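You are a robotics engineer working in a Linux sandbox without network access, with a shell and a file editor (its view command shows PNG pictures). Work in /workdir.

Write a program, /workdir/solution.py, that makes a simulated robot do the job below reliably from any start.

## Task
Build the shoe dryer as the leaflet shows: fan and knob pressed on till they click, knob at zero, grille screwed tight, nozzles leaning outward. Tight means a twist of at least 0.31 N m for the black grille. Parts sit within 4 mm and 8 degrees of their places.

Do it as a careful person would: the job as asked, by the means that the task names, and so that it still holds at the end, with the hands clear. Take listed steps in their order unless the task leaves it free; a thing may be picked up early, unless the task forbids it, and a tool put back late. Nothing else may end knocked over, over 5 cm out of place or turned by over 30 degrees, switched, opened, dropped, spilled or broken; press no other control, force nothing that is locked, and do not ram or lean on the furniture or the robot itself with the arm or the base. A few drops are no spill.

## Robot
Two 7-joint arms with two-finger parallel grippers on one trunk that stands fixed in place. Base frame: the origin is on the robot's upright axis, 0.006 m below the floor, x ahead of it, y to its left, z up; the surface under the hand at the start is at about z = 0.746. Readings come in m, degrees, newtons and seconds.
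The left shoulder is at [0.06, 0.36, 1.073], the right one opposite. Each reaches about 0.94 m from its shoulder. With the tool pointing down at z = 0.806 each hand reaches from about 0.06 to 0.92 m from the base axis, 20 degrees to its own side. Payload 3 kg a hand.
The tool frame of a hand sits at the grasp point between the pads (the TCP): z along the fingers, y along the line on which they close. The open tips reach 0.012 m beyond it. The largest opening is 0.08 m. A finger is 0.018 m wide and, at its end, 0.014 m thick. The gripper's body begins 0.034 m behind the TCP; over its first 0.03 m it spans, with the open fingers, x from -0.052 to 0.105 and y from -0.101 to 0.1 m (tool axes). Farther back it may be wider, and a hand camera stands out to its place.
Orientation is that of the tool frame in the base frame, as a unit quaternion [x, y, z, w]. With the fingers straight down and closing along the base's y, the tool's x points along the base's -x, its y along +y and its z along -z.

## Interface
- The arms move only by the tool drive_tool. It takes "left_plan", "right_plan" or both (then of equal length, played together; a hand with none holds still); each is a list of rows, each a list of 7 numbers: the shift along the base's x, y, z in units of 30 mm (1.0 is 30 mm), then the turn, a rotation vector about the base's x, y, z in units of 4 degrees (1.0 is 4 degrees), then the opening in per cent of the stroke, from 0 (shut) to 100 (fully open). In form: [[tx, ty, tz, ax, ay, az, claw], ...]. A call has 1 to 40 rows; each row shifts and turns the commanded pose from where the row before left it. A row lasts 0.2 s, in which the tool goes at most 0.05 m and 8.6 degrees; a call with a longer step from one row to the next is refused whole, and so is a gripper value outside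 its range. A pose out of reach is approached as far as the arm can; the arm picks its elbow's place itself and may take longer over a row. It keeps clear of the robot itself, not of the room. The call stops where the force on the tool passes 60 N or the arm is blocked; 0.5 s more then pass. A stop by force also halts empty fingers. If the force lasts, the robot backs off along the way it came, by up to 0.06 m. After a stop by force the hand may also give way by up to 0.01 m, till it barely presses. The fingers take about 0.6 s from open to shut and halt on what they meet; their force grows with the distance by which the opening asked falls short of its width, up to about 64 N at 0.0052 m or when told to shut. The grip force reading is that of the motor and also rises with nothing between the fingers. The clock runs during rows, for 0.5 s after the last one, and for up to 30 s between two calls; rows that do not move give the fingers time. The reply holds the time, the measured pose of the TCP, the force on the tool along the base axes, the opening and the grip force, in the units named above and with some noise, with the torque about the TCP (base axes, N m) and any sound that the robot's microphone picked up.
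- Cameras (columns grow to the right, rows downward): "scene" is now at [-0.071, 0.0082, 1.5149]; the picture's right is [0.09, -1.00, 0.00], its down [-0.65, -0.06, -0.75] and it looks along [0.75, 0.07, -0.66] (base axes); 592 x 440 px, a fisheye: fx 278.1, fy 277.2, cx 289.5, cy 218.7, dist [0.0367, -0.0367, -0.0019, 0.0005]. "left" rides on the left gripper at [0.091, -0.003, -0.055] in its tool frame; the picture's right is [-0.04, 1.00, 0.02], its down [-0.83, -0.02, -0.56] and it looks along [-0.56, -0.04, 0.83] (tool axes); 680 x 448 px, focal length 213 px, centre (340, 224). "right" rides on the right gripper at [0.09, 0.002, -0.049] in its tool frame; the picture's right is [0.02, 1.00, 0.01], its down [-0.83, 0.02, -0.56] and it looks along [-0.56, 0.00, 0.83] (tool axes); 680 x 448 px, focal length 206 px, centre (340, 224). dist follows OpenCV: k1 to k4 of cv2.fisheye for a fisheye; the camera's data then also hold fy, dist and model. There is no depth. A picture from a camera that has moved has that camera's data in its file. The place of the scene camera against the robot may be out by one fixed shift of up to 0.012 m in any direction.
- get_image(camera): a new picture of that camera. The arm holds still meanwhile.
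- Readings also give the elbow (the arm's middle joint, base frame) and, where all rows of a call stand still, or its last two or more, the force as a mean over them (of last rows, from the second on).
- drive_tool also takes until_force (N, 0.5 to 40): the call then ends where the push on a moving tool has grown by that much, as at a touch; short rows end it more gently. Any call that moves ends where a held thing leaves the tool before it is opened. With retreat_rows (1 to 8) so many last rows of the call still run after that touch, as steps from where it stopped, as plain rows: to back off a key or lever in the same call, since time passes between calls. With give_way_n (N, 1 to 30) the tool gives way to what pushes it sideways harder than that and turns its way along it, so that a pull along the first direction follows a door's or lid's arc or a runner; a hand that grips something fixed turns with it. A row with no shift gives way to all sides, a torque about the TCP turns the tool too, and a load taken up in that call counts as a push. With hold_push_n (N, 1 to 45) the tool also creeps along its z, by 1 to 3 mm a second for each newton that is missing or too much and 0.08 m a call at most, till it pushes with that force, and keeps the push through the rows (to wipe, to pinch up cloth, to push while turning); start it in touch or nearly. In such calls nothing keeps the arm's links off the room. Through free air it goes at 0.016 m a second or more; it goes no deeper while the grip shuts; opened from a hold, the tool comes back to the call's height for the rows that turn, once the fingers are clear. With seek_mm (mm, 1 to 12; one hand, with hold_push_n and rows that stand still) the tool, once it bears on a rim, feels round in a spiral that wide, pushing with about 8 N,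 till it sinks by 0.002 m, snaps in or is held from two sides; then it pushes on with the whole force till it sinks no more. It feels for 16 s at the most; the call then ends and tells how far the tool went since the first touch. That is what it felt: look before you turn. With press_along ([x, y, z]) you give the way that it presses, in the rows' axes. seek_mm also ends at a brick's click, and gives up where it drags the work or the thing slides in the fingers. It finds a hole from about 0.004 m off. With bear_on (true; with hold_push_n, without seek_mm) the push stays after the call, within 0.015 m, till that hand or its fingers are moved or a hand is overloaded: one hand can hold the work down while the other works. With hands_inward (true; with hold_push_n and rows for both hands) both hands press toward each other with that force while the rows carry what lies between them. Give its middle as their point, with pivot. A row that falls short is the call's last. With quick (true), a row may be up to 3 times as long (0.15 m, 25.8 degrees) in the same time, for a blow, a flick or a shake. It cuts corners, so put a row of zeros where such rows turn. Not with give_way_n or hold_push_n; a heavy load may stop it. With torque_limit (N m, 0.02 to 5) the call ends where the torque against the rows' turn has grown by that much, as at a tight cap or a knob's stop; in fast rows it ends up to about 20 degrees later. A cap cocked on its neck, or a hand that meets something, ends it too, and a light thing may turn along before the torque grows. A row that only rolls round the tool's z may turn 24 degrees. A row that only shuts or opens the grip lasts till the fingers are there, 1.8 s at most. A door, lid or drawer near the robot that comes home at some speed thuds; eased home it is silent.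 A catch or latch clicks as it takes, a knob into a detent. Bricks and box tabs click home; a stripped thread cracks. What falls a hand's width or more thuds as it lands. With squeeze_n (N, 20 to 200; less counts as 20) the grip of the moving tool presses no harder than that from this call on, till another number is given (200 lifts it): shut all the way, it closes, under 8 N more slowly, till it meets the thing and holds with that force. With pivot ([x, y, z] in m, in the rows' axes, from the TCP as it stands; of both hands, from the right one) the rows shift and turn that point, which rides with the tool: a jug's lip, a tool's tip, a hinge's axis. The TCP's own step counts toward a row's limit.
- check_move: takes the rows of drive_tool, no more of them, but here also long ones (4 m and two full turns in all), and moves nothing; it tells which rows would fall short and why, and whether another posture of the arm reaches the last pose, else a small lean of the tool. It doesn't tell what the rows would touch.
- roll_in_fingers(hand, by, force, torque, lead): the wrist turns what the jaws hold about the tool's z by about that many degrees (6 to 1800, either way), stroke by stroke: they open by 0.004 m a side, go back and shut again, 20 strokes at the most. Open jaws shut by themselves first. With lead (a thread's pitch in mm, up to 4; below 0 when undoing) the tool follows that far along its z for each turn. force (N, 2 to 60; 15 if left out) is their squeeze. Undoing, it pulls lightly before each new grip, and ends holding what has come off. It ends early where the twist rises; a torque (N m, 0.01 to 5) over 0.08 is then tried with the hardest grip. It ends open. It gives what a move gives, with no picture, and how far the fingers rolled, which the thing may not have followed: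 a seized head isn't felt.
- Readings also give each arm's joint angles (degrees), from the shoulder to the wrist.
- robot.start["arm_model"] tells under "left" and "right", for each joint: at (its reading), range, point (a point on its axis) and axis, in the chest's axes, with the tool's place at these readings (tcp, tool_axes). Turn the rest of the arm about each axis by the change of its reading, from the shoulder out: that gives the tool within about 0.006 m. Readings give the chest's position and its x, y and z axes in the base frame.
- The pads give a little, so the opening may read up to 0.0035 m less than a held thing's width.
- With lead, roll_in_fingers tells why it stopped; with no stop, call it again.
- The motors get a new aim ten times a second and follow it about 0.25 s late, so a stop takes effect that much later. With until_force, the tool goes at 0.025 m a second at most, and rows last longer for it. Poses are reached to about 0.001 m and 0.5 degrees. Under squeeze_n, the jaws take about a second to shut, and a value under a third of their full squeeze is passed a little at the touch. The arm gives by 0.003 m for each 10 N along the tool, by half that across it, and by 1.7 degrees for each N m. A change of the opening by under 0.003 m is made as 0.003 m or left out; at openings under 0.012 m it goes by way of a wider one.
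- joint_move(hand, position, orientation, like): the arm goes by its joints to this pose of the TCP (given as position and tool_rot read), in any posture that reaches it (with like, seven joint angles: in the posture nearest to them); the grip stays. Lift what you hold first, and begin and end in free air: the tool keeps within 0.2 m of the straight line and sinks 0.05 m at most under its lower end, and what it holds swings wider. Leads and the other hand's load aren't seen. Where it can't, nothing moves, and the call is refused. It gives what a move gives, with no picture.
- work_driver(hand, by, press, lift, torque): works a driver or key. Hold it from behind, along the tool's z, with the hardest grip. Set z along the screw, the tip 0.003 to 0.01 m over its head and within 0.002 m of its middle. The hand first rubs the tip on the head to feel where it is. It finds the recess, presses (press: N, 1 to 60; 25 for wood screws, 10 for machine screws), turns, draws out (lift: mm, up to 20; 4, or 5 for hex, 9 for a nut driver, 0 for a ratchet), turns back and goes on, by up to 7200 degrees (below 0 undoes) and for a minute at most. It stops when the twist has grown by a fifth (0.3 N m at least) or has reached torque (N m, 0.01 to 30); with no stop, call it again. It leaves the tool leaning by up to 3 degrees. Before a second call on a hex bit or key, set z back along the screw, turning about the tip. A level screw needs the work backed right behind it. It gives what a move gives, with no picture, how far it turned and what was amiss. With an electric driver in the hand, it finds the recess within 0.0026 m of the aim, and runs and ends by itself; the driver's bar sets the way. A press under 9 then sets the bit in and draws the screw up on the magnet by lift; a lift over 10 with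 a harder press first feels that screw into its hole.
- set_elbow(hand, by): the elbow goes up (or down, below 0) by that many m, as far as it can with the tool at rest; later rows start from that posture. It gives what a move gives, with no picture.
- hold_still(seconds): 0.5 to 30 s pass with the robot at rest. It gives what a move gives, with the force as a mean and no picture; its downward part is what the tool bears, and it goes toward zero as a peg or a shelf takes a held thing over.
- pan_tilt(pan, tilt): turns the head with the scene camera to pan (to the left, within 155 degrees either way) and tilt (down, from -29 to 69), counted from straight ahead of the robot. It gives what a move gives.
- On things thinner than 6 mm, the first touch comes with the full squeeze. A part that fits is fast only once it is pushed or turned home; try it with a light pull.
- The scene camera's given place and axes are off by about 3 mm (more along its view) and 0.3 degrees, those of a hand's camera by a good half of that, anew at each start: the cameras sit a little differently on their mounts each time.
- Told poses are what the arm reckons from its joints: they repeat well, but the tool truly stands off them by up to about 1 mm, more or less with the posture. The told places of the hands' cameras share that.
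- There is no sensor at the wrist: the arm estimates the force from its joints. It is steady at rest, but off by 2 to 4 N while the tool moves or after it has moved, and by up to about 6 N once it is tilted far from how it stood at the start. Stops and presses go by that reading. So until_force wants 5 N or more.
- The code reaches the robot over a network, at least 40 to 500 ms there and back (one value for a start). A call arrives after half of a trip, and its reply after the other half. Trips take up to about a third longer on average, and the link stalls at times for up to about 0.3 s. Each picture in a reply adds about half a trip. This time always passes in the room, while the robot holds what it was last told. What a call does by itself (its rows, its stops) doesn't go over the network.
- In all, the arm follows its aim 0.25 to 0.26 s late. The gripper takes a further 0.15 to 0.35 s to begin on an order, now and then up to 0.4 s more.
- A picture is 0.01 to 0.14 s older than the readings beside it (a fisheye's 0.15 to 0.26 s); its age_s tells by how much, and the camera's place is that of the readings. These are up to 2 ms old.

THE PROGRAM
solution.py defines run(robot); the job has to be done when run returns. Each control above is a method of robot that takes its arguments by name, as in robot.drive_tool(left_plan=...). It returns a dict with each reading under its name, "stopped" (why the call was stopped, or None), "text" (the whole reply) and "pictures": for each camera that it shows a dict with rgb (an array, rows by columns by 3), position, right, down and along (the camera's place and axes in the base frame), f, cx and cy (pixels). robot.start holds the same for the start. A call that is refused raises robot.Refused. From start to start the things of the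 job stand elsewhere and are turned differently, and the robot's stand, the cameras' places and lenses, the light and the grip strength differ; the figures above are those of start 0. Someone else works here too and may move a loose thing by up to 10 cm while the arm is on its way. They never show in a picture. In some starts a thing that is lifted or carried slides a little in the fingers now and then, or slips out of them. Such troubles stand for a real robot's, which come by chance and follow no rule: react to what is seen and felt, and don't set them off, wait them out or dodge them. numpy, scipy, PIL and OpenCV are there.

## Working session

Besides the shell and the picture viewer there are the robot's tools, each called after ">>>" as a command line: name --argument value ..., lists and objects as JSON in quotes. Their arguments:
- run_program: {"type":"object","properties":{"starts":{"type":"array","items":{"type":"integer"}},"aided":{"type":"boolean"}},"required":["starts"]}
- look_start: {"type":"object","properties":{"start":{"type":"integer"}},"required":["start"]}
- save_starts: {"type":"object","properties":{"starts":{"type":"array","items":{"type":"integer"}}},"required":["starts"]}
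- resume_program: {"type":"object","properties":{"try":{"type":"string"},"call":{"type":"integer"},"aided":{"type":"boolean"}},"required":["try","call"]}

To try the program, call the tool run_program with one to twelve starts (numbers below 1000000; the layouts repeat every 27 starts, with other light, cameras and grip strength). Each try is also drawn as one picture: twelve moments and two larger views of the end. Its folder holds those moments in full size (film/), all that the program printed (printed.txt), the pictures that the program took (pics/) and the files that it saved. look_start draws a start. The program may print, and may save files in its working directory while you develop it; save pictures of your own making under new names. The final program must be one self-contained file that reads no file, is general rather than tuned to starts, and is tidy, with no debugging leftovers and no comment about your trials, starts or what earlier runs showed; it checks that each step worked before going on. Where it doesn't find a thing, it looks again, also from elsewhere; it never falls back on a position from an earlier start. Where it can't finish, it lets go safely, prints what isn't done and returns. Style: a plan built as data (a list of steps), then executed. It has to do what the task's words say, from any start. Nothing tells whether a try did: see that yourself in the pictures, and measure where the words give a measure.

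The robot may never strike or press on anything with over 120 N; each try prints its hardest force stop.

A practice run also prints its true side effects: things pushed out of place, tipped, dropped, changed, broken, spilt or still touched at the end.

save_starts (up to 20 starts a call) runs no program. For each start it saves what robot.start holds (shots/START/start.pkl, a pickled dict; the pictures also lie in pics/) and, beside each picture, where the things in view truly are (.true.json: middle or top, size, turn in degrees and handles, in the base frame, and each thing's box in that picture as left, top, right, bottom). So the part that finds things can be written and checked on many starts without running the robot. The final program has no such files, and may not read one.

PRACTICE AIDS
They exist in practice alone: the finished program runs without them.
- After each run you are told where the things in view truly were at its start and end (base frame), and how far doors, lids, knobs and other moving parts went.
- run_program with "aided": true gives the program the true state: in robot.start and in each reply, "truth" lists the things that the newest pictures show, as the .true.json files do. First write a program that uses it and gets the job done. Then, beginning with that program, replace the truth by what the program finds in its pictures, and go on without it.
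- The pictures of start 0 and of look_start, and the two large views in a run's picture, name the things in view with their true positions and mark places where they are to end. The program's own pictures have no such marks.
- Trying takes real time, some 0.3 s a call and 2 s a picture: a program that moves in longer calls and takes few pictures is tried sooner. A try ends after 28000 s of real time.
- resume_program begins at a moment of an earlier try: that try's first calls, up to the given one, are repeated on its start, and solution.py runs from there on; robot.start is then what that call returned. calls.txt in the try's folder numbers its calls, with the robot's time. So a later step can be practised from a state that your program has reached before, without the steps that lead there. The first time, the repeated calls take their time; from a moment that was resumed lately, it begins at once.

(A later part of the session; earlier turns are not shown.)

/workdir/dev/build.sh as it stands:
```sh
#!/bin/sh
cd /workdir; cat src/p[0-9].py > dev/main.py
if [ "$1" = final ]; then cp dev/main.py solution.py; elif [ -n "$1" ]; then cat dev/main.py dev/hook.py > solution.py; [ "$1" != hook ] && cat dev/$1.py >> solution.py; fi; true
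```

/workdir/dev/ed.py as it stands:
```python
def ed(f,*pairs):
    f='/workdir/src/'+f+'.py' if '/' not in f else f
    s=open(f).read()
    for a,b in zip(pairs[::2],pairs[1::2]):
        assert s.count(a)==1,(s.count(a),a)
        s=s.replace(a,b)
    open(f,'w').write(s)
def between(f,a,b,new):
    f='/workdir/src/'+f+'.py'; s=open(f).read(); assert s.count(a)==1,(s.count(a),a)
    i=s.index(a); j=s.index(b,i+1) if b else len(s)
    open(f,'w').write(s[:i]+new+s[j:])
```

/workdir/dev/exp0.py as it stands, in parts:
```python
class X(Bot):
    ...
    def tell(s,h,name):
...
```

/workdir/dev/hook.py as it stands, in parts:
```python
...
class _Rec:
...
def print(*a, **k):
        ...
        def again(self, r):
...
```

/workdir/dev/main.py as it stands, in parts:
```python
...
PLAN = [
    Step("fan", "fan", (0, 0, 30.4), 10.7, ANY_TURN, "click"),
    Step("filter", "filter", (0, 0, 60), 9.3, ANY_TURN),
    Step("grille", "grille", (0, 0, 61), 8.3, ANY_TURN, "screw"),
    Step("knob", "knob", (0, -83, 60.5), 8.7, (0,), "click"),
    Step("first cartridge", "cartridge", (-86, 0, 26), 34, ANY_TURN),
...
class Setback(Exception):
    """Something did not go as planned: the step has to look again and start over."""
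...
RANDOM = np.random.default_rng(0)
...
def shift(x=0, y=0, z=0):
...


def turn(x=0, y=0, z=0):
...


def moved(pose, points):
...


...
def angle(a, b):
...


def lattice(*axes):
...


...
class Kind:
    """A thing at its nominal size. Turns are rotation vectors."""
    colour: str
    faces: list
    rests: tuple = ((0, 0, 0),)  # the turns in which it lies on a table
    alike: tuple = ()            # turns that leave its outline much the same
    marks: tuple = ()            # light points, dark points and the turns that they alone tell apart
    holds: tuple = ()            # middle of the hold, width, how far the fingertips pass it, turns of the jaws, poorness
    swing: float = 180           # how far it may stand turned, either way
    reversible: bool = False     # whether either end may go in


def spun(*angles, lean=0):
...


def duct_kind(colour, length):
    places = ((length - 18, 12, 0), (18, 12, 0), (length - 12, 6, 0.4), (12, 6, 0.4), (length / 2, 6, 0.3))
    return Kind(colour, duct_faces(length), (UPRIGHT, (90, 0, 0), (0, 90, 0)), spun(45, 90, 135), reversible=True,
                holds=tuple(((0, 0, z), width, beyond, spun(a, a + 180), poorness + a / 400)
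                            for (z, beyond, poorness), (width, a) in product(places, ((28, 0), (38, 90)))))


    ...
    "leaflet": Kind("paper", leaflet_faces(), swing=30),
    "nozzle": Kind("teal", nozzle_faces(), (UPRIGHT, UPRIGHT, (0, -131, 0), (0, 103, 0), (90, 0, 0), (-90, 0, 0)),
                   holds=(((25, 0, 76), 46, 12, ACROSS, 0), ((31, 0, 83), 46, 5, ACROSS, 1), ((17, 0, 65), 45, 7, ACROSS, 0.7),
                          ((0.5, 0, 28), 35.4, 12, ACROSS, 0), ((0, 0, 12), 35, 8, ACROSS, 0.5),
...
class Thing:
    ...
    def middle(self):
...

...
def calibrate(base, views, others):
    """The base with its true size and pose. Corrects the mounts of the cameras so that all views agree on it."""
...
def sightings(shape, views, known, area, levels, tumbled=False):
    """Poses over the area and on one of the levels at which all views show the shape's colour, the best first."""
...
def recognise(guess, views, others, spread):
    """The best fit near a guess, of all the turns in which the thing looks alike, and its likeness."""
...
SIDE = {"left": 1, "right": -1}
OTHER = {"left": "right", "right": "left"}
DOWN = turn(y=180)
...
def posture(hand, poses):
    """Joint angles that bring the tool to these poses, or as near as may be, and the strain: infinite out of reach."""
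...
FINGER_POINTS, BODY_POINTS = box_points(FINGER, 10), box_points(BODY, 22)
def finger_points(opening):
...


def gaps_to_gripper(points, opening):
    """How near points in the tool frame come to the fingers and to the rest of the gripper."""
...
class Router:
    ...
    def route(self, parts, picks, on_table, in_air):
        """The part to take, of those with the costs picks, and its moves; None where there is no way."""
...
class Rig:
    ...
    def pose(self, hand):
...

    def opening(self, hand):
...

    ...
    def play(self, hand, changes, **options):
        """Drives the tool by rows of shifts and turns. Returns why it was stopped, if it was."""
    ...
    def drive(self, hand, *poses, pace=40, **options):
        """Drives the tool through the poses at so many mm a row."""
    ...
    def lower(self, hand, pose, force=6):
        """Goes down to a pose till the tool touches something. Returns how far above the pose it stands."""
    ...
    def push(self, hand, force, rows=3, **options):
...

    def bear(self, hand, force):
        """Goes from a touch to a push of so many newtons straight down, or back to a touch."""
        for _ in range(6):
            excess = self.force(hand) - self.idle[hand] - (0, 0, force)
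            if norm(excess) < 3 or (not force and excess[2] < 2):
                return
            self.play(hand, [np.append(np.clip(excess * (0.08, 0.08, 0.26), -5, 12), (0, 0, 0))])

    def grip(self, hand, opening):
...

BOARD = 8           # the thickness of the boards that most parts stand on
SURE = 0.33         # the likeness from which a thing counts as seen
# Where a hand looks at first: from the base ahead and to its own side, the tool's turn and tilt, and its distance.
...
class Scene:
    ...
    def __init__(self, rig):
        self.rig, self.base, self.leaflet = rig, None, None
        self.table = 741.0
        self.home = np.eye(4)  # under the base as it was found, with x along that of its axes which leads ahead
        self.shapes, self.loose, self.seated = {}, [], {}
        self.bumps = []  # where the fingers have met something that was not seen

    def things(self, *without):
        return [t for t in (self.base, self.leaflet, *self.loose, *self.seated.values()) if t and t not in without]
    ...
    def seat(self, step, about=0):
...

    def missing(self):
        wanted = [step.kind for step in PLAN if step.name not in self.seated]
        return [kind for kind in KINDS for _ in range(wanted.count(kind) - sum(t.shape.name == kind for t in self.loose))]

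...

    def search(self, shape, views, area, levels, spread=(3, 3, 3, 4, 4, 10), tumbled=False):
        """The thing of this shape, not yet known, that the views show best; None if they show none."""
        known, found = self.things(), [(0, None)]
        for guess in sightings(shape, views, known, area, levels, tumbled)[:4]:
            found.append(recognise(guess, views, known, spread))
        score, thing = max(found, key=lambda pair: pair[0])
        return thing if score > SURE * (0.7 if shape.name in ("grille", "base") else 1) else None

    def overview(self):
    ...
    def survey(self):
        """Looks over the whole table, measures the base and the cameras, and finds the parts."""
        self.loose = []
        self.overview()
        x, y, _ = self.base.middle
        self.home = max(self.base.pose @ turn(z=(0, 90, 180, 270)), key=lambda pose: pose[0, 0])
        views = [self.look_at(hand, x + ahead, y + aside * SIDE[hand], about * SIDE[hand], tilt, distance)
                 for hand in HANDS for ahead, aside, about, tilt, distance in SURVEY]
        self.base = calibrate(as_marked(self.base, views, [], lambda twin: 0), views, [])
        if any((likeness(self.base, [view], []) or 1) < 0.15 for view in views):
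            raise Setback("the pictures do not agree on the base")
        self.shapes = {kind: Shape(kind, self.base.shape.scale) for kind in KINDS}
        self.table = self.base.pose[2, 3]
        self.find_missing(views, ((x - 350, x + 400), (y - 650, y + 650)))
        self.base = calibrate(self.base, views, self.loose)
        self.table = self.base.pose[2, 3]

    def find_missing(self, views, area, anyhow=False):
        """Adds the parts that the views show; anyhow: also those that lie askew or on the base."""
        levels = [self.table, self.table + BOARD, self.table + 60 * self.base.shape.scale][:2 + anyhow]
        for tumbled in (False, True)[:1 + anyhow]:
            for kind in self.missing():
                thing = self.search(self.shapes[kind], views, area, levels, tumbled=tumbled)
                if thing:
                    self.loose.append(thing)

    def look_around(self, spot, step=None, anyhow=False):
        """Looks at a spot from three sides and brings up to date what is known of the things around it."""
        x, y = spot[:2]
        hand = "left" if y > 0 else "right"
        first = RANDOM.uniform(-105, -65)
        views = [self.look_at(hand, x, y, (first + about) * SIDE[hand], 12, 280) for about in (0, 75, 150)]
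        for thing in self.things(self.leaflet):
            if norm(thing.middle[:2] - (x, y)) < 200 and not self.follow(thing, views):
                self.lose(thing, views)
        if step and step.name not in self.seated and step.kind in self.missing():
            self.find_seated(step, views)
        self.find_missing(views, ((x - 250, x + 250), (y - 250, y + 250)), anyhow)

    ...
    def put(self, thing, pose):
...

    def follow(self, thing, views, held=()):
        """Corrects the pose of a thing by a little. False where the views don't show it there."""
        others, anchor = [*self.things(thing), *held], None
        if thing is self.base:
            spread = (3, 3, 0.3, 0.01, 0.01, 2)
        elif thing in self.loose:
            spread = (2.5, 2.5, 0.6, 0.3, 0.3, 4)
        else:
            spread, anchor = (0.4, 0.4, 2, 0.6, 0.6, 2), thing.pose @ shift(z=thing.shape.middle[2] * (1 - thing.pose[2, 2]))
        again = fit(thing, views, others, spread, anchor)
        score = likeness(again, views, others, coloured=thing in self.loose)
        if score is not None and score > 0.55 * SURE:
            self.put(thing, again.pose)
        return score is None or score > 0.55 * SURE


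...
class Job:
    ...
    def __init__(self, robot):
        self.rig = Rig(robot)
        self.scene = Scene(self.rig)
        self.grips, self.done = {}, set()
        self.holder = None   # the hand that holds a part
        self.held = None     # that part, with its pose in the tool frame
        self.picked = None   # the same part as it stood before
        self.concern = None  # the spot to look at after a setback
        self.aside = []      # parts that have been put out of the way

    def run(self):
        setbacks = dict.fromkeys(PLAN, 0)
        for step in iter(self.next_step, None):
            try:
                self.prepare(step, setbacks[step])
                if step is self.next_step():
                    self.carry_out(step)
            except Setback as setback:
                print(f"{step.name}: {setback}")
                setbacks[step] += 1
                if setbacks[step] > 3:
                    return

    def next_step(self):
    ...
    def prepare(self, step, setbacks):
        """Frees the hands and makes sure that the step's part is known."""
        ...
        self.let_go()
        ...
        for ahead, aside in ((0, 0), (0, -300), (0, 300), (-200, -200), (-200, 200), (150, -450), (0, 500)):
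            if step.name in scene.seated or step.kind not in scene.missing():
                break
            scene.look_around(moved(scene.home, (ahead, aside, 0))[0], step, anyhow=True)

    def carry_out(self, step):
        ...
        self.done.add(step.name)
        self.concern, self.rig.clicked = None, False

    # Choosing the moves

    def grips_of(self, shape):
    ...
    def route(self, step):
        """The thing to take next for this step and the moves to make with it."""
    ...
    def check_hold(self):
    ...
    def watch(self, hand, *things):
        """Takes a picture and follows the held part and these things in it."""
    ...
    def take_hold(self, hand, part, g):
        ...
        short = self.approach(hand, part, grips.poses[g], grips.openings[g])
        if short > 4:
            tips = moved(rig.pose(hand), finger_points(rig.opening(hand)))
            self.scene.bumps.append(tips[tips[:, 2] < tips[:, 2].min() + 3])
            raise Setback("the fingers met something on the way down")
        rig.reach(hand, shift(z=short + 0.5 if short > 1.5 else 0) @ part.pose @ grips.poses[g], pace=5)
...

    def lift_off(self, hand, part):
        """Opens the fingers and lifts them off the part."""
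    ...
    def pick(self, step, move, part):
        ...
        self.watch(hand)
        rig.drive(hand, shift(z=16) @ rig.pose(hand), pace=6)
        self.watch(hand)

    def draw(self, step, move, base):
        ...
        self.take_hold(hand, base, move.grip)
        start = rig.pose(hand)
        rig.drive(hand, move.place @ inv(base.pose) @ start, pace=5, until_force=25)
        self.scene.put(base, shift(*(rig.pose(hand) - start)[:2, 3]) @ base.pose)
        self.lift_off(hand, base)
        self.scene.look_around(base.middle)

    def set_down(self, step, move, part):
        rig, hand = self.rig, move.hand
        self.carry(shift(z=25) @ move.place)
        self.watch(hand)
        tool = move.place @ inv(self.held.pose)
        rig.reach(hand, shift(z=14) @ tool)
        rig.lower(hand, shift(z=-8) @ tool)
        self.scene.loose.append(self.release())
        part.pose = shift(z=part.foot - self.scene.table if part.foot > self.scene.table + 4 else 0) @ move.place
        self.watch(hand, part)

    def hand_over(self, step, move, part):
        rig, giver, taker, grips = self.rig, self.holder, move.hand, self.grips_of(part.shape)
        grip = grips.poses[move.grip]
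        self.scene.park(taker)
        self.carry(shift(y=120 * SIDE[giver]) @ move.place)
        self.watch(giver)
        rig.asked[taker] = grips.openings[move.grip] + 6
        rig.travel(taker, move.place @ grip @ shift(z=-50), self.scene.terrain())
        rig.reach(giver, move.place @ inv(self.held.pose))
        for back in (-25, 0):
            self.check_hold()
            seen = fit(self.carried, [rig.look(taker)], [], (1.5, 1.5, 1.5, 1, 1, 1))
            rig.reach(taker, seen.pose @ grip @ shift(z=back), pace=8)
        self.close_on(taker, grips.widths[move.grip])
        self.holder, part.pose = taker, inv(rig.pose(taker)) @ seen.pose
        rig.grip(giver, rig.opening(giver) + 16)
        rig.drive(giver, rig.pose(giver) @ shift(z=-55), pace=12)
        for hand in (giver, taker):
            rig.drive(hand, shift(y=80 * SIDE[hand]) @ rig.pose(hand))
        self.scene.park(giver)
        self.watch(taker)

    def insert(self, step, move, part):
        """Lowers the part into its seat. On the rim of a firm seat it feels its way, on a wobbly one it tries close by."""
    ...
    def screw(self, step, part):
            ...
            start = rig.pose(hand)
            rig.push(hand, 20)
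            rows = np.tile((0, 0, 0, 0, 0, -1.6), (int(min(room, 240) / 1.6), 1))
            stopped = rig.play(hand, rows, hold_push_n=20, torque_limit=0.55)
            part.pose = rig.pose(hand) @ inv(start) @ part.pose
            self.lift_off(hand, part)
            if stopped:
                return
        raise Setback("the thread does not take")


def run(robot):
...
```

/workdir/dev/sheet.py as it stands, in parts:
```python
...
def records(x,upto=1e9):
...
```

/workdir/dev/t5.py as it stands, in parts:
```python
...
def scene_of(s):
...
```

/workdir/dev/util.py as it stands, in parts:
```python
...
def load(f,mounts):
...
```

```bash
cd /workdir/dev && cat > ev.py <<'E'
"""ev.py RUN... : things that moved between pictures away from both hands"""
from sheet import *
for x in sys.argv[1:]:
    R=records(x); last={}; out=[]
    for n,(name,k,o,st) in R.items():
        T=isinstance(o,dict) and name in('get_image','start') and o.get('truth')
        if not T: continue
        hands=np.array([st[h+'_position'] for h in ('left','right')])
        for t in T:
            c=np.array(t['centre']); seen=last.setdefault(t['name'],[])
            if n>70 and seen and min(np.linalg.norm(c-s) for s in seen)>.008 and not any(np.linalg.norm(c-h)<.085 and st[H+'_gripper_force']>15 for h,H in zip(hands,('left','right'))):
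                out.append(f"{n}:{t['name'].split()[-1]}{(c*1000).round().astype(int).tolist()}t{t['tilt']}")
            seen.append(c)
    print(x,*out)
E
python3 ev.py 013_10 014_10 014_19 015_10 015_19 015_26 019_0 019_19 019_26 020_8 020_12 020_19; grep -h "not where" ../runs/*/printed.txt | sort | uniq -c | head -20
```

```text
013_10
014_10 308:cartridge[506, 152, 770]t0 394:cartridge[471, -7, 770]t0
014_19 189:knob[451, 61, 745]t0
015_10 304:nozzle[808, 446, 815]t3 304:nozzle[693, 418, 811]t3 304:board[682, 337, 768]t3 310:base[709, 42, 784]t0 310:nozzle[795, 568, 767]t90 310:nozzle[749, 558, 763]t131 310:duct[765, -49, 867]t0 310:duct[792, 108, 867]t0 310:nozzle[692, -23, 985]t11 310:cartridge[696, -36, 794]t1 310:cartridge[722, 120, 794]t1 310:filter[710, 43, 809]t0 310:wheel[709, 42, 787]t0 310:grille[709, 42, 818]t0 310:knob[634, 55, 810]t0 310:board[655, 29, 927]t11 321:nozzle[474, -6, 825]t18 321:nozzle[435, 59, 823]t19 321:board[470, 134, 797]t19
015_19 191:knob[449, 60, 745]t0
015_26
019_0 80:filter[604, 126, 812]t0 104:grille[604, 126, 825]t0 178:knob[602, 45, 814]t0 230:cartridge[519, 128, 796]t1 253:duct[331, 11, 814]t0
019_19 108:filter[681, 140, 800]t0 134:grille[681, 140, 812]t0 185:knob[442, 135, 745]t0 214:knob[604, 139, 802]t0 273:cartridge[678, 220, 802]t0 304:cartridge[681, 60, 801]t3 330:duct[749, 222, 858]t0 356:duct[753, 61, 858]t0 378:nozzle[753, 48, 953]t0 444:nozzle[439, 132, 785]t0 534:nozzle[750, 234, 953]t0 560:duct[608, 219, 830]t0 585:duct[611, 58, 830]t0 615:nozzle[611, 47, 897]t0 639:nozzle[608, 231, 897]t0
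019_26 105:filter[687, 0, 796]t0 128:grille[687, -1, 809]t0 187:knob[606, 7, 799]t0 246:cartridge[695, 83, 780]t0 273:cartridge[679, -85, 781]t1 295:duct[769, 75, 858]t0 317:duct[753, -92, 858]t0 341:nozzle[752, -105, 957]t0 369:nozzle[771, 90, 957]t0 394:duct[621, 90, 828]t0 417:duct[605, -78, 828]t0 442:nozzle[603, -90, 898]t0 465:nozzle[622, 103, 898]t0
020_8 78:wheel[688, 2, 778]t0 109:filter[688, 1, 800]t0 132:grille[688, 1, 812]t0 197:knob[611, -9, 801]t0 241:cartridge[674, 81, 785]t0 262:cartridge[397, -42, 760]t0 306:cartridge[699, -78, 786]t0 336:duct[745, 92, 858]t0 358:duct[769, -66, 858]t0 389:nozzle[771, -80, 953]t0 413:nozzle[742, 104, 953]t0 445:duct[604, 71, 830]t0 453:nozzle[781, -78, 953]t3 469:duct[629, -88, 830]t0 499:nozzle[632, -101, 897]t0 522:nozzle[602, 82, 897]t0
020_12 90:wheel[631, 69, 787]t0 147:filter[631, 68, 808]t0 178:grille[631, 68, 820]t0 240:knob[554, 68, 810]t0 294:cartridge[631, 149, 793]t0 334:cartridge[631, -11, 794]t0 355:duct[702, 149, 866]t0 383:duct[702, -11, 866]t0 423:nozzle[702, -24, 960]t0 446:nozzle[702, 161, 960]t0 473:duct[560, 148, 838]t0 573:duct[561, -11, 838]t0 595:nozzle[561, -25, 904]t0 617:nozzle[560, 161, 904]t0
020_19 89:wheel[681, 140, 779]t0 134:filter[681, 140, 800]t0 154:grille[681, 140, 812]t0 204:knob[412, 134, 745]t0 232:knob[603, 138, 802]t0 321:cartridge[678, 221, 785]t1 373:cartridge[683, 60, 785]t0 404:duct[750, 223, 858]t0 433:duct[753, 63, 858]t0 465:nozzle[754, 49, 953]t0 480:nozzle[786, 517, 762]t78 616:nozzle[750, 235, 953]t0 647:duct[608, 218, 830]t0 668:duct[612, 58, 830]t0 727:nozzle[613, 45, 897]t0
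      1 [101] grille: the part is not where it was
      1 [157] knob: the part is not where it was
      1 [231] first cartridge: the part is not where it was
      1 [282] first cartridge: the base is not where it was
      1 [310] first high nozzle: the base is not where it was
      1 [337] first high nozzle: the part is not where it was
      1 [732] second low nozzle: the nozzle is not where it was
      1 [747] second low nozzle: the nozzle is not where it was
      1 [760] second low nozzle: the nozzle is not where it was
      1 [773] second low nozzle: the nozzle is not where it was
```

```bash
cd /workdir/dev && cat > /tmp/e.py <<'E'
from ed import *
ed('p1',"(0, 103, 0), (90, 0, 0), (-90, 0, 0)),\n","(0, 75, 0), (87, 0, 0), (-87, 0, 0)),\n                   hollow=True,\n",
"    reversible: bool = False     # whether either end may go in\n","    reversible: bool = False     # whether either end may go in\n    hollow: bool = False         # whether it may stand on a peg\n",
"spun(45, 90, 135), reversible=True,\n","spun(45, 90, 135),\n                reversible=True, hollow=True,\n")
ed('p4',
"BOARD = 8           # the thickness of the boards that most parts stand on\n","BOARD, PEG = 8, 11.5  # the thickness of the boards that most parts stand on, and the height of their pegs\n",
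"SURE = 0.33         # the","SURE = 0.33           # the",
"""        known, found = self.things(), [(0, None)]
        for guess in sightings(shape, views, known, area, levels, tumbled)[:4]:
            found.append(recognise(guess, views, known, spread))
""","""        known, found = self.things(), [(0, None)]
        for tumbled in (False, False, True, True)[:1 + 3 * anyhow]:
            if max(score for score, _ in found) < 1.6 * SURE:
                guesses = sightings(shape, views, known, area, levels, tumbled)[:4]
                found += [recognise(guess, views, known, spread) for guess in guesses]
""",
"spread=(3, 3, 3, 4, 4, 10), tumbled=False):","spread=(3, 3, 3, 4, 4, 10), anyhow=False):",
"""        for tumbled in (False, True)[:1 + anyhow]:
            for kind in self.missing():
                thing = self.search(self.shapes[kind], views, area, levels, tumbled=tumbled)
                if thing:
                    self.loose.append(thing)
""","""        for kind in self.missing():
            thing = self.search(self.shapes[kind], views, area, levels, anyhow=anyhow)
            if thing:
                self.loose.append(thing)
""",
"""            if norm(thing.middle[:2] - (x, y)) < 200 and not self.follow(thing, views):
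""","""            least = SURE * (0.9 if thing in self.loose else 0.55)
            if norm(thing.middle[:2] - (x, y)) < 200 and not self.follow(thing, views, least=least):
""",
"def follow(self, thing, views, held=()):","def follow(self, thing, views, held=(), least=0.55 * SURE):",
"""score > 0.55 * SURE:
            self.put(thing, again.pose)
        return score is None or score > 0.55 * SURE""","""score > least:
            self.put(thing, again.pose)
        return score is None or score > least""",
"if setbacks[step] > 3:","if setbacks[step] > 6:",
"""        self.aside = []      # parts that have been put out of the way
""","""        self.aside = []      # parts that have been put out of the way
        self.unseen = []     # the kinds of part that the last search did not find
        self.sunk = 0        # how far the thread has drawn its part down
""",
"""        \"\"\"Frees the hands and makes sure that the step's part is known.\"\"\"""","""        \"\"\"Frees the hands and makes sure that the parts are known.\"\"\"""",
"""            if step.name in scene.seated or step.kind not in scene.missing():
                break
            scene.look_around(moved(scene.home, (ahead, aside, 0))[0], step, anyhow=True)
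""","""            at_hand = step.name in scene.seated or any(thing.shape.name == step.kind for thing in scene.loose)
            if at_hand and scene.missing() in ([], self.unseen):
                break
            scene.look_around(moved(scene.home, (ahead, aside, 0))[0], step, anyhow=True)
        self.unseen = scene.missing()
""",
"""        self.concern, self.rig.clicked = None, False
""","""        self.concern, self.rig.clicked = None, False
        if not self.next_step():
            self.scene.look_around(self.scene.base.middle)
""",
"""        if short > 4:
            tips = moved(rig.pose(hand), finger_points(rig.opening(hand)))
""","""        tips = moved(rig.pose(hand), finger_points(rig.opening(hand)))
        if short > np.clip((part.top - tips[:, 2].min()) / 2.5, 4, 8):
""",
"""        rig.drive(hand, shift(z=16) @ rig.pose(hand), pace=6)
        self.watch(hand)
""","""        start = rig.pose(hand)
        rig.drive(hand, shift(z=16) @ start, pace=6)
        if part.shape.kind.hollow and abs(self.picked.pose[2, 2]) > 0.98 and self.picked.foot > self.scene.table + BOARD / 2:
            self.unpeg(hand, start)
        self.watch(hand)

    def unpeg(self, hand, start):
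        \"\"\"Feels for the top of the peg under the lifted part. If the peg has come along, pulls it off with both hands.\"\"\"
        rig, helper = self.rig, OTHER[hand]
        for side in (3.5, -3.5):
            start = shift(*side * start[:2, 1]) @ start
            rig.drive(hand, shift(z=16) @ start, shift(z=PEG - 4.5) @ start, pace=3, until_force=12)
            self.check_hold()
            hold = (rig.pose(hand) - start)[2, 3] < PEG - 2.5 and self.way_to_board(helper)
            if not hold:
                break
            rig.lower(hand, start, 10)
            rig.grip(helper, 0)
            if rig.drive(helper, *hold):
                raise Setback("the other hand does not get at the board")
            rig.lower(helper, shift(z=-22 - BOARD) @ hold[-1])
            rig.bear(helper, 35)
            rig.drive(hand, shift(z=18) @ start, pace=3)
            rig.drive(helper, *hold[::-1], pace=25)
        rig.drive(hand, shift(z=18) @ start, pace=6)

    def way_to_board(self, hand):
        \"\"\"Poses that lead the free hand past the other one to just over the board, close to the held part; or None.\"\"\"
        rig, part = self.rig, self.picked
        terrain = self.scene.terrain(plus=[part], level=part.foot)
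        offsets = lattice(range(-60, 61, 20), range(40, 181, 20), 0) * -np.sign(part.pose[0, 1])
        spots = moved(part.pose, offsets) * (1, 1, 0) + (0, 0, part.foot + 17)
        turns = lattice(range(0, 360, 20), range(-60, 61, 15))
        tools = (shift(*spots.T)[:, None] @ turn(z=turns[:, 0]) @ turn(y=180 + turns[:, 1])).reshape(-1, 4, 4)
        pegs = [peg for peg in self.scene.pegs if norm(peg - part.pose[:3, 3]) < 220]
        toward = (part.pose[:3, 3] + np.mean([part.pose[:3, 3], *pegs], 0)) / 2
        cost = terrain.cost(hand, tools, np.zeros(len(tools))) + norm(tools[:, :3, 3] - toward, axis=1) / 25
        points, into = np.concatenate([finger_points(0.0), BODY_POINTS]), inv(rig.pose(self.holder))

        def passes(poses):
            return np.min(gaps_to_gripper(moved(into @ poses, points), rig.opening(self.holder))) > 22

        for k in np.argsort(cost)[:np.isfinite(cost).sum()]:
            goal = shift(z=15) @ tools[k]
            if passes(goal):
                path = terrain.path(hand, rig.pose(hand), goal, points)
                path = np.concatenate([path, shift(z=np.linspace((path[-1] - goal)[2, 3], 0, 8)) @ goal])
                if passes(path):
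                    return list(path)
        return None
""",
"""        self.bumps = []  # where the fingers have met something that was not seen
""","""        self.bumps = []  # where the fingers have met something that was not seen
        self.pegs = []   # where hollow parts have stood at first
""",
"""        self.base = calibrate(self.base, views, self.loose)
        self.table = self.base.pose[2, 3]
""","""        self.base = calibrate(self.base, views, self.loose)
        self.table = self.base.pose[2, 3]
        self.pegs = [t.pose[:3, 3] for t in self.loose if t.shape.kind.hollow and t.foot > self.table + BOARD / 2]
""",
"""            start = rig.pose(hand)
            rig.push(hand, 20)
            rows = np.tile((0, 0, 0, 0, 0, -1.6), (int(min(room, 240) / 1.6), 1))
            stopped = rig.play(hand, rows, hold_push_n=20, torque_limit=0.55)
            part.pose = rig.pose(hand) @ inv(start) @ part.pose
            self.lift_off(hand, part)
            if stopped:
                return
        raise Setback("the thread does not take")
""","""            rig.push(hand, 20)
            start = rig.pose(hand)
            tight = rig.twist(hand, min(room, 240)) and rig.twist(hand, 14)
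            self.sunk += (start - rig.pose(hand))[2, 3]
            part.pose = rig.pose(hand) @ inv(start) @ part.pose
            self.lift_off(hand, part)
            if tight and self.sunk > 1.2:
                return
        raise Setback("the thread does not take")
""",
"""    def bear(self, hand, force):""","""    def twist(self, hand, by):
        \"\"\"Turns clockwise under a push. Returns whether the torque ended the turn.\"\"\"
        rows = np.tile((0, 0, 0, 0, 0, -1.6), (int(by / 1.6) + 1, 1))
        return "torque" in (self.play(hand, rows, hold_push_n=20, torque_limit=0.55) or "")

    def bear(self, hand, force):""",
)
E
python3 /tmp/e.py 2>&1 || PYTHONPATH=. python3 /tmp/e.py; python3 - <<'E'
import sys; sys.path.insert(0,'/workdir/dev')
from sheet import *
R=records('020_12',216); print(repr(R[214][2]['stopped']))
R=records('020_19'); print({R[n][2]['stopped'][:90] for n in R if isinstance(R[n][2],dict) and R[n][2].get('stopped')})
E
```

```text
Traceback (most recent call last):
  File "/tmp/e.py", line 1, in <module>
    from ed import *
ModuleNotFoundError: No module named 'ed'
'stopped in row 38 (left hand): the torque grew by the amount asked; the commanded pose is now the measured one'
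{'stopped in row 7 (left hand): the force on the tool changed by as much as was asked; the c', 'stopped in row 7 (right hand): the force on the tool changed by as much as was asked; the ', 'stopped in row 4 (left hand): the force on the tool changed by as much as was asked; the c', 'stopped in row 3 (left hand): the force on the tool changed by as much as was asked; the c', 'stopped in row 5 (left hand): the force on the tool changed by as much as was asked; the c', 'stopped in row 4 (right hand): the force on the tool changed by as much as was asked; the ', 'stopped in row 30 (left hand): the torque grew by the amount asked; the commanded pose is ', 'stopped in row 4 (left hand): the held thing left the tool; the commanded pose is now the ', 'stopped in row 5 (right hand): the force on the tool changed by as much as was asked; the '}
```

```bash
cd /workdir/dev && ./build.sh hook && cat > t9.py <<'E'
from t5 import *
def go(s):
    j=scene_of(s); sc=j.scene; o=f'{s}:'; sc.pegs=[t.pose[:3,3] for t in sc.loose if t.shape.kind.hollow and t.foot>sc.table+4]
    P={}; j.rig.pose=lambda h:P[h]; j.rig.opening=lambda h:42.
    for st in PLAN:
        for k in range(8):
            part,moves=j.route(st); m=moves[0]
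            if m.action=='pick' and part.shape.name=='nozzle' and part.foot>sc.table+4 and part.pose[2,2]>.98:
                h=OTHER[m.hand]; P[m.hand]=part.pose@j.grips['nozzle'].poses[m.grip]; P[h]=shift(340,310*SIDE[h],1090)@DOWN
                j.holder=m.hand; j.picked=part; t0=time.time(); w=j.way_to_board(h)
                o+=' | %s %s %.1fs'%(part.middle[:2].round(),w and ((w[-1]-part.pose)[:2,3].round(),int(angle(w[-1][:3,2],DOWN[:3,2]))),time.time()-t0)
            m=moves[-1]; sc.put(part,m.place)
            if m.action=='insert': sc.seated[st.name]=part; sc.loose.remove(part); break
    return o.replace('array','')
from multiprocessing import Pool
for r in Pool(2).imap(go,list(map(int,sys.argv[1:]))): print(r,flush=True)
E
python3 t9.py 10 2 13 22 1 11
```

```text
10: | [809. 446.] None 0.1s | [694. 418.] None 0.1s | [727. 282.] None 0.6s | [804. 280.] None 0.1s
2: | [840. 239.] None 0.1s | [909. 209.] None 0.1s | [883. 368.] None 0.1s | [953. 311.] None 0.1s
13: | [705. 468.] None 0.1s | [815. 457.] None 0.1s | [797. 304.] None 0.1s | [724. 300.] None 0.2s
22: | [711. 270.] (([-179.,  -43.]), 15) 0.7s | [692. 447.] (([-147., -121.]), 29) 0.1s | [781. 305.] (([-179.,  -43.]), 15) 0.1s | [593. 387.] (([ -34., -167.]), 15) 0.3s
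1: | [754. 371.] (([-168.,  -77.]), 15) 0.1s | [845. 313.] None 0.1s | [824. 502.] None 0.1s | [893. 447.] None 0.1s
11: | [812. 391.] None 0.1s | [741. 339.] (([-153.,  -76.]), 15) 0.2s | [754. 228.] None 0.9s | [832. 237.] (([-179.,  -19.]), 15) 0.1s
```

```bash
cd /workdir/dev && cat > /tmp/f.py <<'E'
from t5 import *
j=scene_of(10); sc=j.scene; ter=sc.terrain(level=sc.table+8)
turns = lattice(range(0, 360, 20), range(-75, 76, 15))
for y in range(380,200,-20):
    o=f'{y}: '
    for x in range(540,760,20):
        tools=shift(x,y,sc.table+25)@turn(z=turns[:,0])@turn(y=180+turns[:,1])
        c=ter.cost('right',tools,np.zeros(len(tools))); p=posture('right',tools)[1]
        o+='%3d/%3d(%3d) '%(np.isfinite(c).sum(),np.isfinite(p).sum(),turns[c.argmin(),1])
    print(o)
E
PYTHONPATH=. python3 /tmp/f.py; python3 -c "
import pickle;s=pickle.load(open('/workdir/shots/0/start.pkl','rb'));print([(j['range']) for j in s['arm_model']['right']['joints']])"
```

```text
Traceback (most recent call last):
  File "/tmp/f.py", line 1, in <module>
    from t5 import *
  File "/workdir/dev/t5.py", line 1, in <module>
    from util import *
  File "/workdir/dev/util.py", line 3, in <module>
    from main import *
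  File "/workdir/dev/main.py", line 11, in <module>
    import cv2
ModuleNotFoundError: No module named 'cv2'
Traceback (most recent call last):
  File "<string>", line 2, in <module>
    import pickle;s=pickle.load(open('/workdir/shots/0/start.pkl','rb'));print([(j['range']) for j in s['arm_model']['right']['joints']])
                                                                                                      ~~~~~~~~~~~~~~~~~~~~~~~^^^^^^^^^^
KeyError: 'joints'
```

```bash
cd /workdir/dev && python3 - < /tmp/f.py
```

```text
380:   0/  6(-75)   0/  0(-75)   0/  0(-75)   0/  0(-75)   0/  0(-75)   0/  0(-75)   0/  0(-75)   0/  0(-75)   0/  0(-75)   0/  0(-75)   0/  0(-75) 
360:   3/ 23( 30)   1/ 14( 45)   0/  2(-75)   0/  0(-75)   0/  0(-75)   0/  0(-75)   0/  0(-75)   0/  0(-75)   0/  0(-75)   0/  0(-75)   0/  0(-75) 
340:   3/ 30( 30)   0/ 24(-75)   0/ 16(-75)   0/  5(-75)   0/  0(-75)   0/  0(-75)   0/  0(-75)   0/  0(-75)   0/  0(-75)   0/  0(-75)   0/  0(-75) 
320:   0/ 40(-75)   0/ 33(-75)   0/ 25(-75)   0/ 15(-75)   0/ 11(-75)   0/  0(-75)   0/  0(-75)   0/  0(-75)   0/  0(-75)   0/  0(-75)   0/  0(-75) 
300:   0/ 50(-75)   0/ 39(-75)   0/ 35(-75)   0/ 28(-75)   0/ 17(-75)   0/ 13(-75)   0/  0(-75)   0/  0(-75)   0/  0(-75)   0/  0(-75)   0/  0(-75) 
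280:   0/ 55(-75)   0/ 51(-75)   0/ 39(-75)   0/ 37(-75)   0/ 26(-75)   0/ 19(-75)   0/ 13(-75)   0/  0(-75)   0/  0(-75)   0/  0(-75)   0/  0(-75) 
260:   6/ 76(  0)   0/ 74(-75)   0/ 52(-75)   0/ 42(-75)   0/ 37(-75)   0/ 28(-75)   0/ 23(-75)   0/ 15(-75)   0/  0(-75)   0/  0(-75)   0/  0(-75) 
240:  34/ 82(  0)   1/ 79(  0)   0/ 77(-75)   0/ 55(-75)   0/ 43(-75)   0/ 37(-75)   0/ 30(-75)   0/ 22(-75)   0/  9(-75)   0/  0(-75)   0/  0(-75) 
220:  34/ 90(-15)  23/ 82(-15)  19/ 83( 30)   9/ 80(-15)   0/ 56(-75)   0/ 46(-75)   0/ 41(-75)   0/ 26(-75)   0/ 22(-75)   0/  8(-75)   0/  0(-75) 
```

```bash
cd /workdir/dev && cat > /tmp/f.py <<'E'
from t5 import *
j=scene_of(10); sc=j.scene; print([(t.shape.name,t.middle[:2].round()) for t in sc.loose])
sc.loose=[t for t in sc.loose if t.shape.name=='nozzle']
ter=sc.terrain(level=sc.table+8,plus=[Thing(sc.shapes[s.kind],sc.seat(s)) for s in PLAN[:10]])
turns = lattice(range(0, 360, 20), range(-75, 76, 15))
for y in range(380,200,-20):
    o=f'{y}: '
    for x in range(540,760,20):
        tools=shift(x,y,sc.table+25)@turn(z=turns[:,0])@turn(y=180+turns[:,1])
        c=ter.cost('right',tools,np.zeros(len(tools))); p=posture('right',tools)[1]
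        o+='%3d/%3d(%3d) '%(np.isfinite(c).sum(),np.isfinite(p).sum(),turns[c.argmin(),1])
    print(o)
E
python3 - < /tmp/f.py
```

```text
[('grille', array([596., 295.])), ('filter', array([533., 426.])), ('long duct', array([ 744., -121.])), ('long duct', array([ 830., -211.])), ('knob', array([606., 387.])), ('short duct', array([ 739., -191.])), ('short duct', array([ 772., -256.])), ('nozzle', array([694., 418.])), ('nozzle', array([727., 282.])), ('nozzle', array([804., 280.])), ('nozzle', array([809., 446.])), ('fan', array([ 633., -208.])), ('cartridge', array([ 609., -310.])), ('cartridge', array([ 756., -325.]))]
380:   1/  6( 45)   0/  0(-75)   0/  0(-75)   0/  0(-75)   0/  0(-75)   0/  0(-75)   0/  0(-75)   0/  0(-75)   0/  0(-75)   0/  0(-75)   0/  0(-75) 
360:   5/ 23( 30)   3/ 14( 30)   1/  2( 45)   0/  0(-75)   0/  0(-75)   0/  0(-75)   0/  0(-75)   0/  0(-75)   0/  0(-75)   0/  0(-75)   0/  0(-75) 
340:   8/ 30( 30)   6/ 24( 30)   4/ 16( 30)   0/  5(-75)   0/  0(-75)   0/  0(-75)   0/  0(-75)   0/  0(-75)   0/  0(-75)   0/  0(-75)   0/  0(-75) 
320:  17/ 40(-15)  11/ 33( 30)   6/ 25( 30)   4/ 15( 30)   1/ 11( 45)   0/  0(-75)   0/  0(-75)   0/  0(-75)   0/  0(-75)   0/  0(-75)   0/  0(-75) 
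300:  22/ 50(-15)  17/ 39(-15)  12/ 35(-15)   4/ 28( 30)   0/ 17(-75)   0/ 13(-75)   0/  0(-75)   0/  0(-75)   0/  0(-75)   0/  0(-75)   0/  0(-75) 
280:  23/ 55(-15)  17/ 51(-15)   9/ 39( 30)   4/ 37(-15)   0/ 26(-75)   0/ 19(-75)   0/ 13(-75)   0/  0(-75)   0/  0(-75)   0/  0(-75)   0/  0(-75) 
260:  38/ 76(-15)  27/ 74(-15)  12/ 52( 30)   4/ 42( 30)   0/ 37(-75)   0/ 28(-75)   0/ 23(-75)   0/ 15(-75)   0/  0(-75)   0/  0(-75)   0/  0(-75) 
240:  34/ 82(  0)  27/ 79(-15)  21/ 77(-15)   6/ 55( 30)   2/ 43( 30)   0/ 37(-75)   0/ 30(-75)   0/ 22(-75)   0/  9(-75)   0/  0(-75)   0/  0(-75) 
220:  34/ 90(-15)  24/ 82(-15)  20/ 83( 30)  10/ 80( 30)   2/ 56( 45)   0/ 46(-75)   0/ 41(-75)   0/ 26(-75)   0/ 22(-75)   0/  8(-75)   0/  0(-75) 
```

```bash
cd /workdir/dev && python3 - <<'E'
from ed import *
between('p4',"        offsets = lattice(range(-60, 61, 20)","        points, into =",
"""        board = self.scene.board_under(part)
        spots = RANDOM.dirichlet([0.25] * len(board), 300) @ board * (1, 1, 0) + (0, 0, part.foot + 17)
        turns = lattice(range(0, 360, 20), range(-45, 61, 15))
        tools = (shift(*spots.T)[:, None] @ turn(z=turns[:, 0]) @ turn(y=180 + turns[:, 1])).reshape(-1, 4, 4)
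        remote = norm(tools[:, :3, 3] - (part.middle + 2 * board.mean(0)) / 3, axis=1)
        cost = terrain.cost(hand, tools, np.zeros(len(tools))) + remote / 12
""")
ed('p4',"""        self.pegs = []   # where hollow parts have stood at first
""","""        self.stands = []  # where parts have stood on a board
""","""        self.bumps = []  # where""","""        self.bumps = []   # where""",
"""        self.pegs = [t.pose[:3, 3] for t in self.loose if t.shape.kind.hollow and t.foot > self.table + BOARD / 2]
""","""        self.stands = [thing.middle for thing in self.loose if thing.foot > self.table + BOARD / 2]
""",
"""    def missing(self):""","""    def board_under(self, part):
        \"\"\"Places that are known to lie over the same board as this part.\"\"\"
        places = np.array([part.middle, *self.stands])
        sides = np.sign(moved(inv(self.home), places)[:, 1])
        return places[sides == sides[0]]

    def missing(self):""","rig.bear(helper, 35)","rig.bear(helper, 45)")
ed('/workdir/dev/t9.py',"sc.pegs=[t.pose[:3,3] for t in sc.loose if t.shape.kind.hollow and t.foot>sc.table+4]","sc.stands=[t.middle for t in sc.loose if t.foot>sc.table+4]")
E
./build.sh hook; python3 t9.py 10 2 13 22 1 11
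```

```text
10: | [809. 446.] (([-177., -133.]), 29) 0.2s | [694. 418.] None 0.2s | [727. 282.] None 0.1s | [804. 280.] None 0.2s
2: | [840. 239.] None 0.1s | [909. 209.] None 0.1s | [883. 368.] None 0.1s | [953. 311.] None 0.2s
13: | [705. 468.] (([-100., -135.]), 29) 0.2s | [815. 457.] (([-213., -134.]), 30) 0.2s | [797. 304.] None 0.2s | [724. 300.] None 0.2s
22: | [711. 270.] (([-187.,  -33.]), 15) 1.3s | [692. 447.] (([ -95., -129.]), 29) 0.2s | [781. 305.] (([-179.,  -47.]), 15) 0.3s | [593. 387.] (([   1., -139.]), 45) 0.4s
1: | [754. 371.] None 0.1s | [845. 313.] None 0.1s | [824. 502.] None 0.1s | [893. 447.] None 0.1s
11: | [812. 391.] (([-137., -120.]), 29) 0.2s | [741. 339.] (([-102.,  -98.]), 15) 0.2s | [754. 228.] None 0.3s | [832. 237.] (([-183.,  -10.]), 45) 0.2s
```

```bash
cd /workdir/dev && python3 - <<'E'
from ed import *
ed('p4',"""        spots = RANDOM.dirichlet([0.25] * len(board), 300) @ board * (1, 1, 0) + (0, 0, part.foot + 17)
""","",
"(shift(*spots.T)[:, None] @ turn(z=turns[:, 0])","(shift(*board.T, part.foot + 17)[:, None] @ turn(z=turns[:, 0])",
"tools[:, :3, 3] - (part.middle + 2","tools[:, :2, 3] - (part.middle[:2] + 2",
"self.stands = [thing.middle for thing in self.loose if thing.foot > self.table + BOARD / 2]","self.stands = [Thing(t.shape, t.pose) for t in self.loose if t.foot > self.table + BOARD / 2]",
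"# where parts have stood on a board","# the parts as they stood on their boards")
between('p4',"    def board_under","    def missing",'''    def board_under(self, part):
        """Spots that lie on the same board as this part, as far as the parts that stood on it tell."""
        mates = [t for t in (part, *self.stands) if (t.middle[1] > self.home[1, 3]) == (part.middle[1] > self.home[1, 3])]
        points = np.concatenate([moved(t.pose, t.shape.corners) for t in mates])
        sides = ConvexHull(points[points[:, 2] < part.foot + 6, :2]).equations
        spots = part.middle[:2] + lattice(*[range(-300, 301, 15)] * 2)
        return spots[(spots @ sides[:, :2].T + sides[:, 2]).max(1) < 0]

''')
ed('/workdir/dev/t9.py',"sc.stands=[t.middle for","sc.stands=[Thing(t.shape,t.pose) for")
E
./build.sh hook; python3 t9.py 10 13
```

```text
10: | [809. 446.] (([-183., -136.]), 29) 0.2s | [694. 418.] (([-131., -140.]), 15) 0.2s | [727. 282.] None 0.8s | [804. 280.] (([-195.,  -12.]), 45) 0.3s
13: | [705. 468.] (([-108., -131.]), 44) 0.2s | [815. 457.] (([-203., -125.]), 29) 0.2s | [797. 304.] (([-224.,   18.]), 29) 0.3s | [724. 300.] (([-194.,    3.]), 15) 0.5s
```

```bash
cd /workdir/dev && sed -i 's/rig.opening(self.holder))) > 22/rig.opening(self.holder))) > 14/' ../src/p4.py && ./build.sh hook; python3 t9.py 10
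```

```text
10: | [809. 446.] (([-183., -136.]), 29) 0.2s | [694. 418.] (([-131., -125.]), 15) 0.2s | [727. 282.] None 1.0s | [804. 280.] (([-210.,   18.]), 29) 0.2s
```

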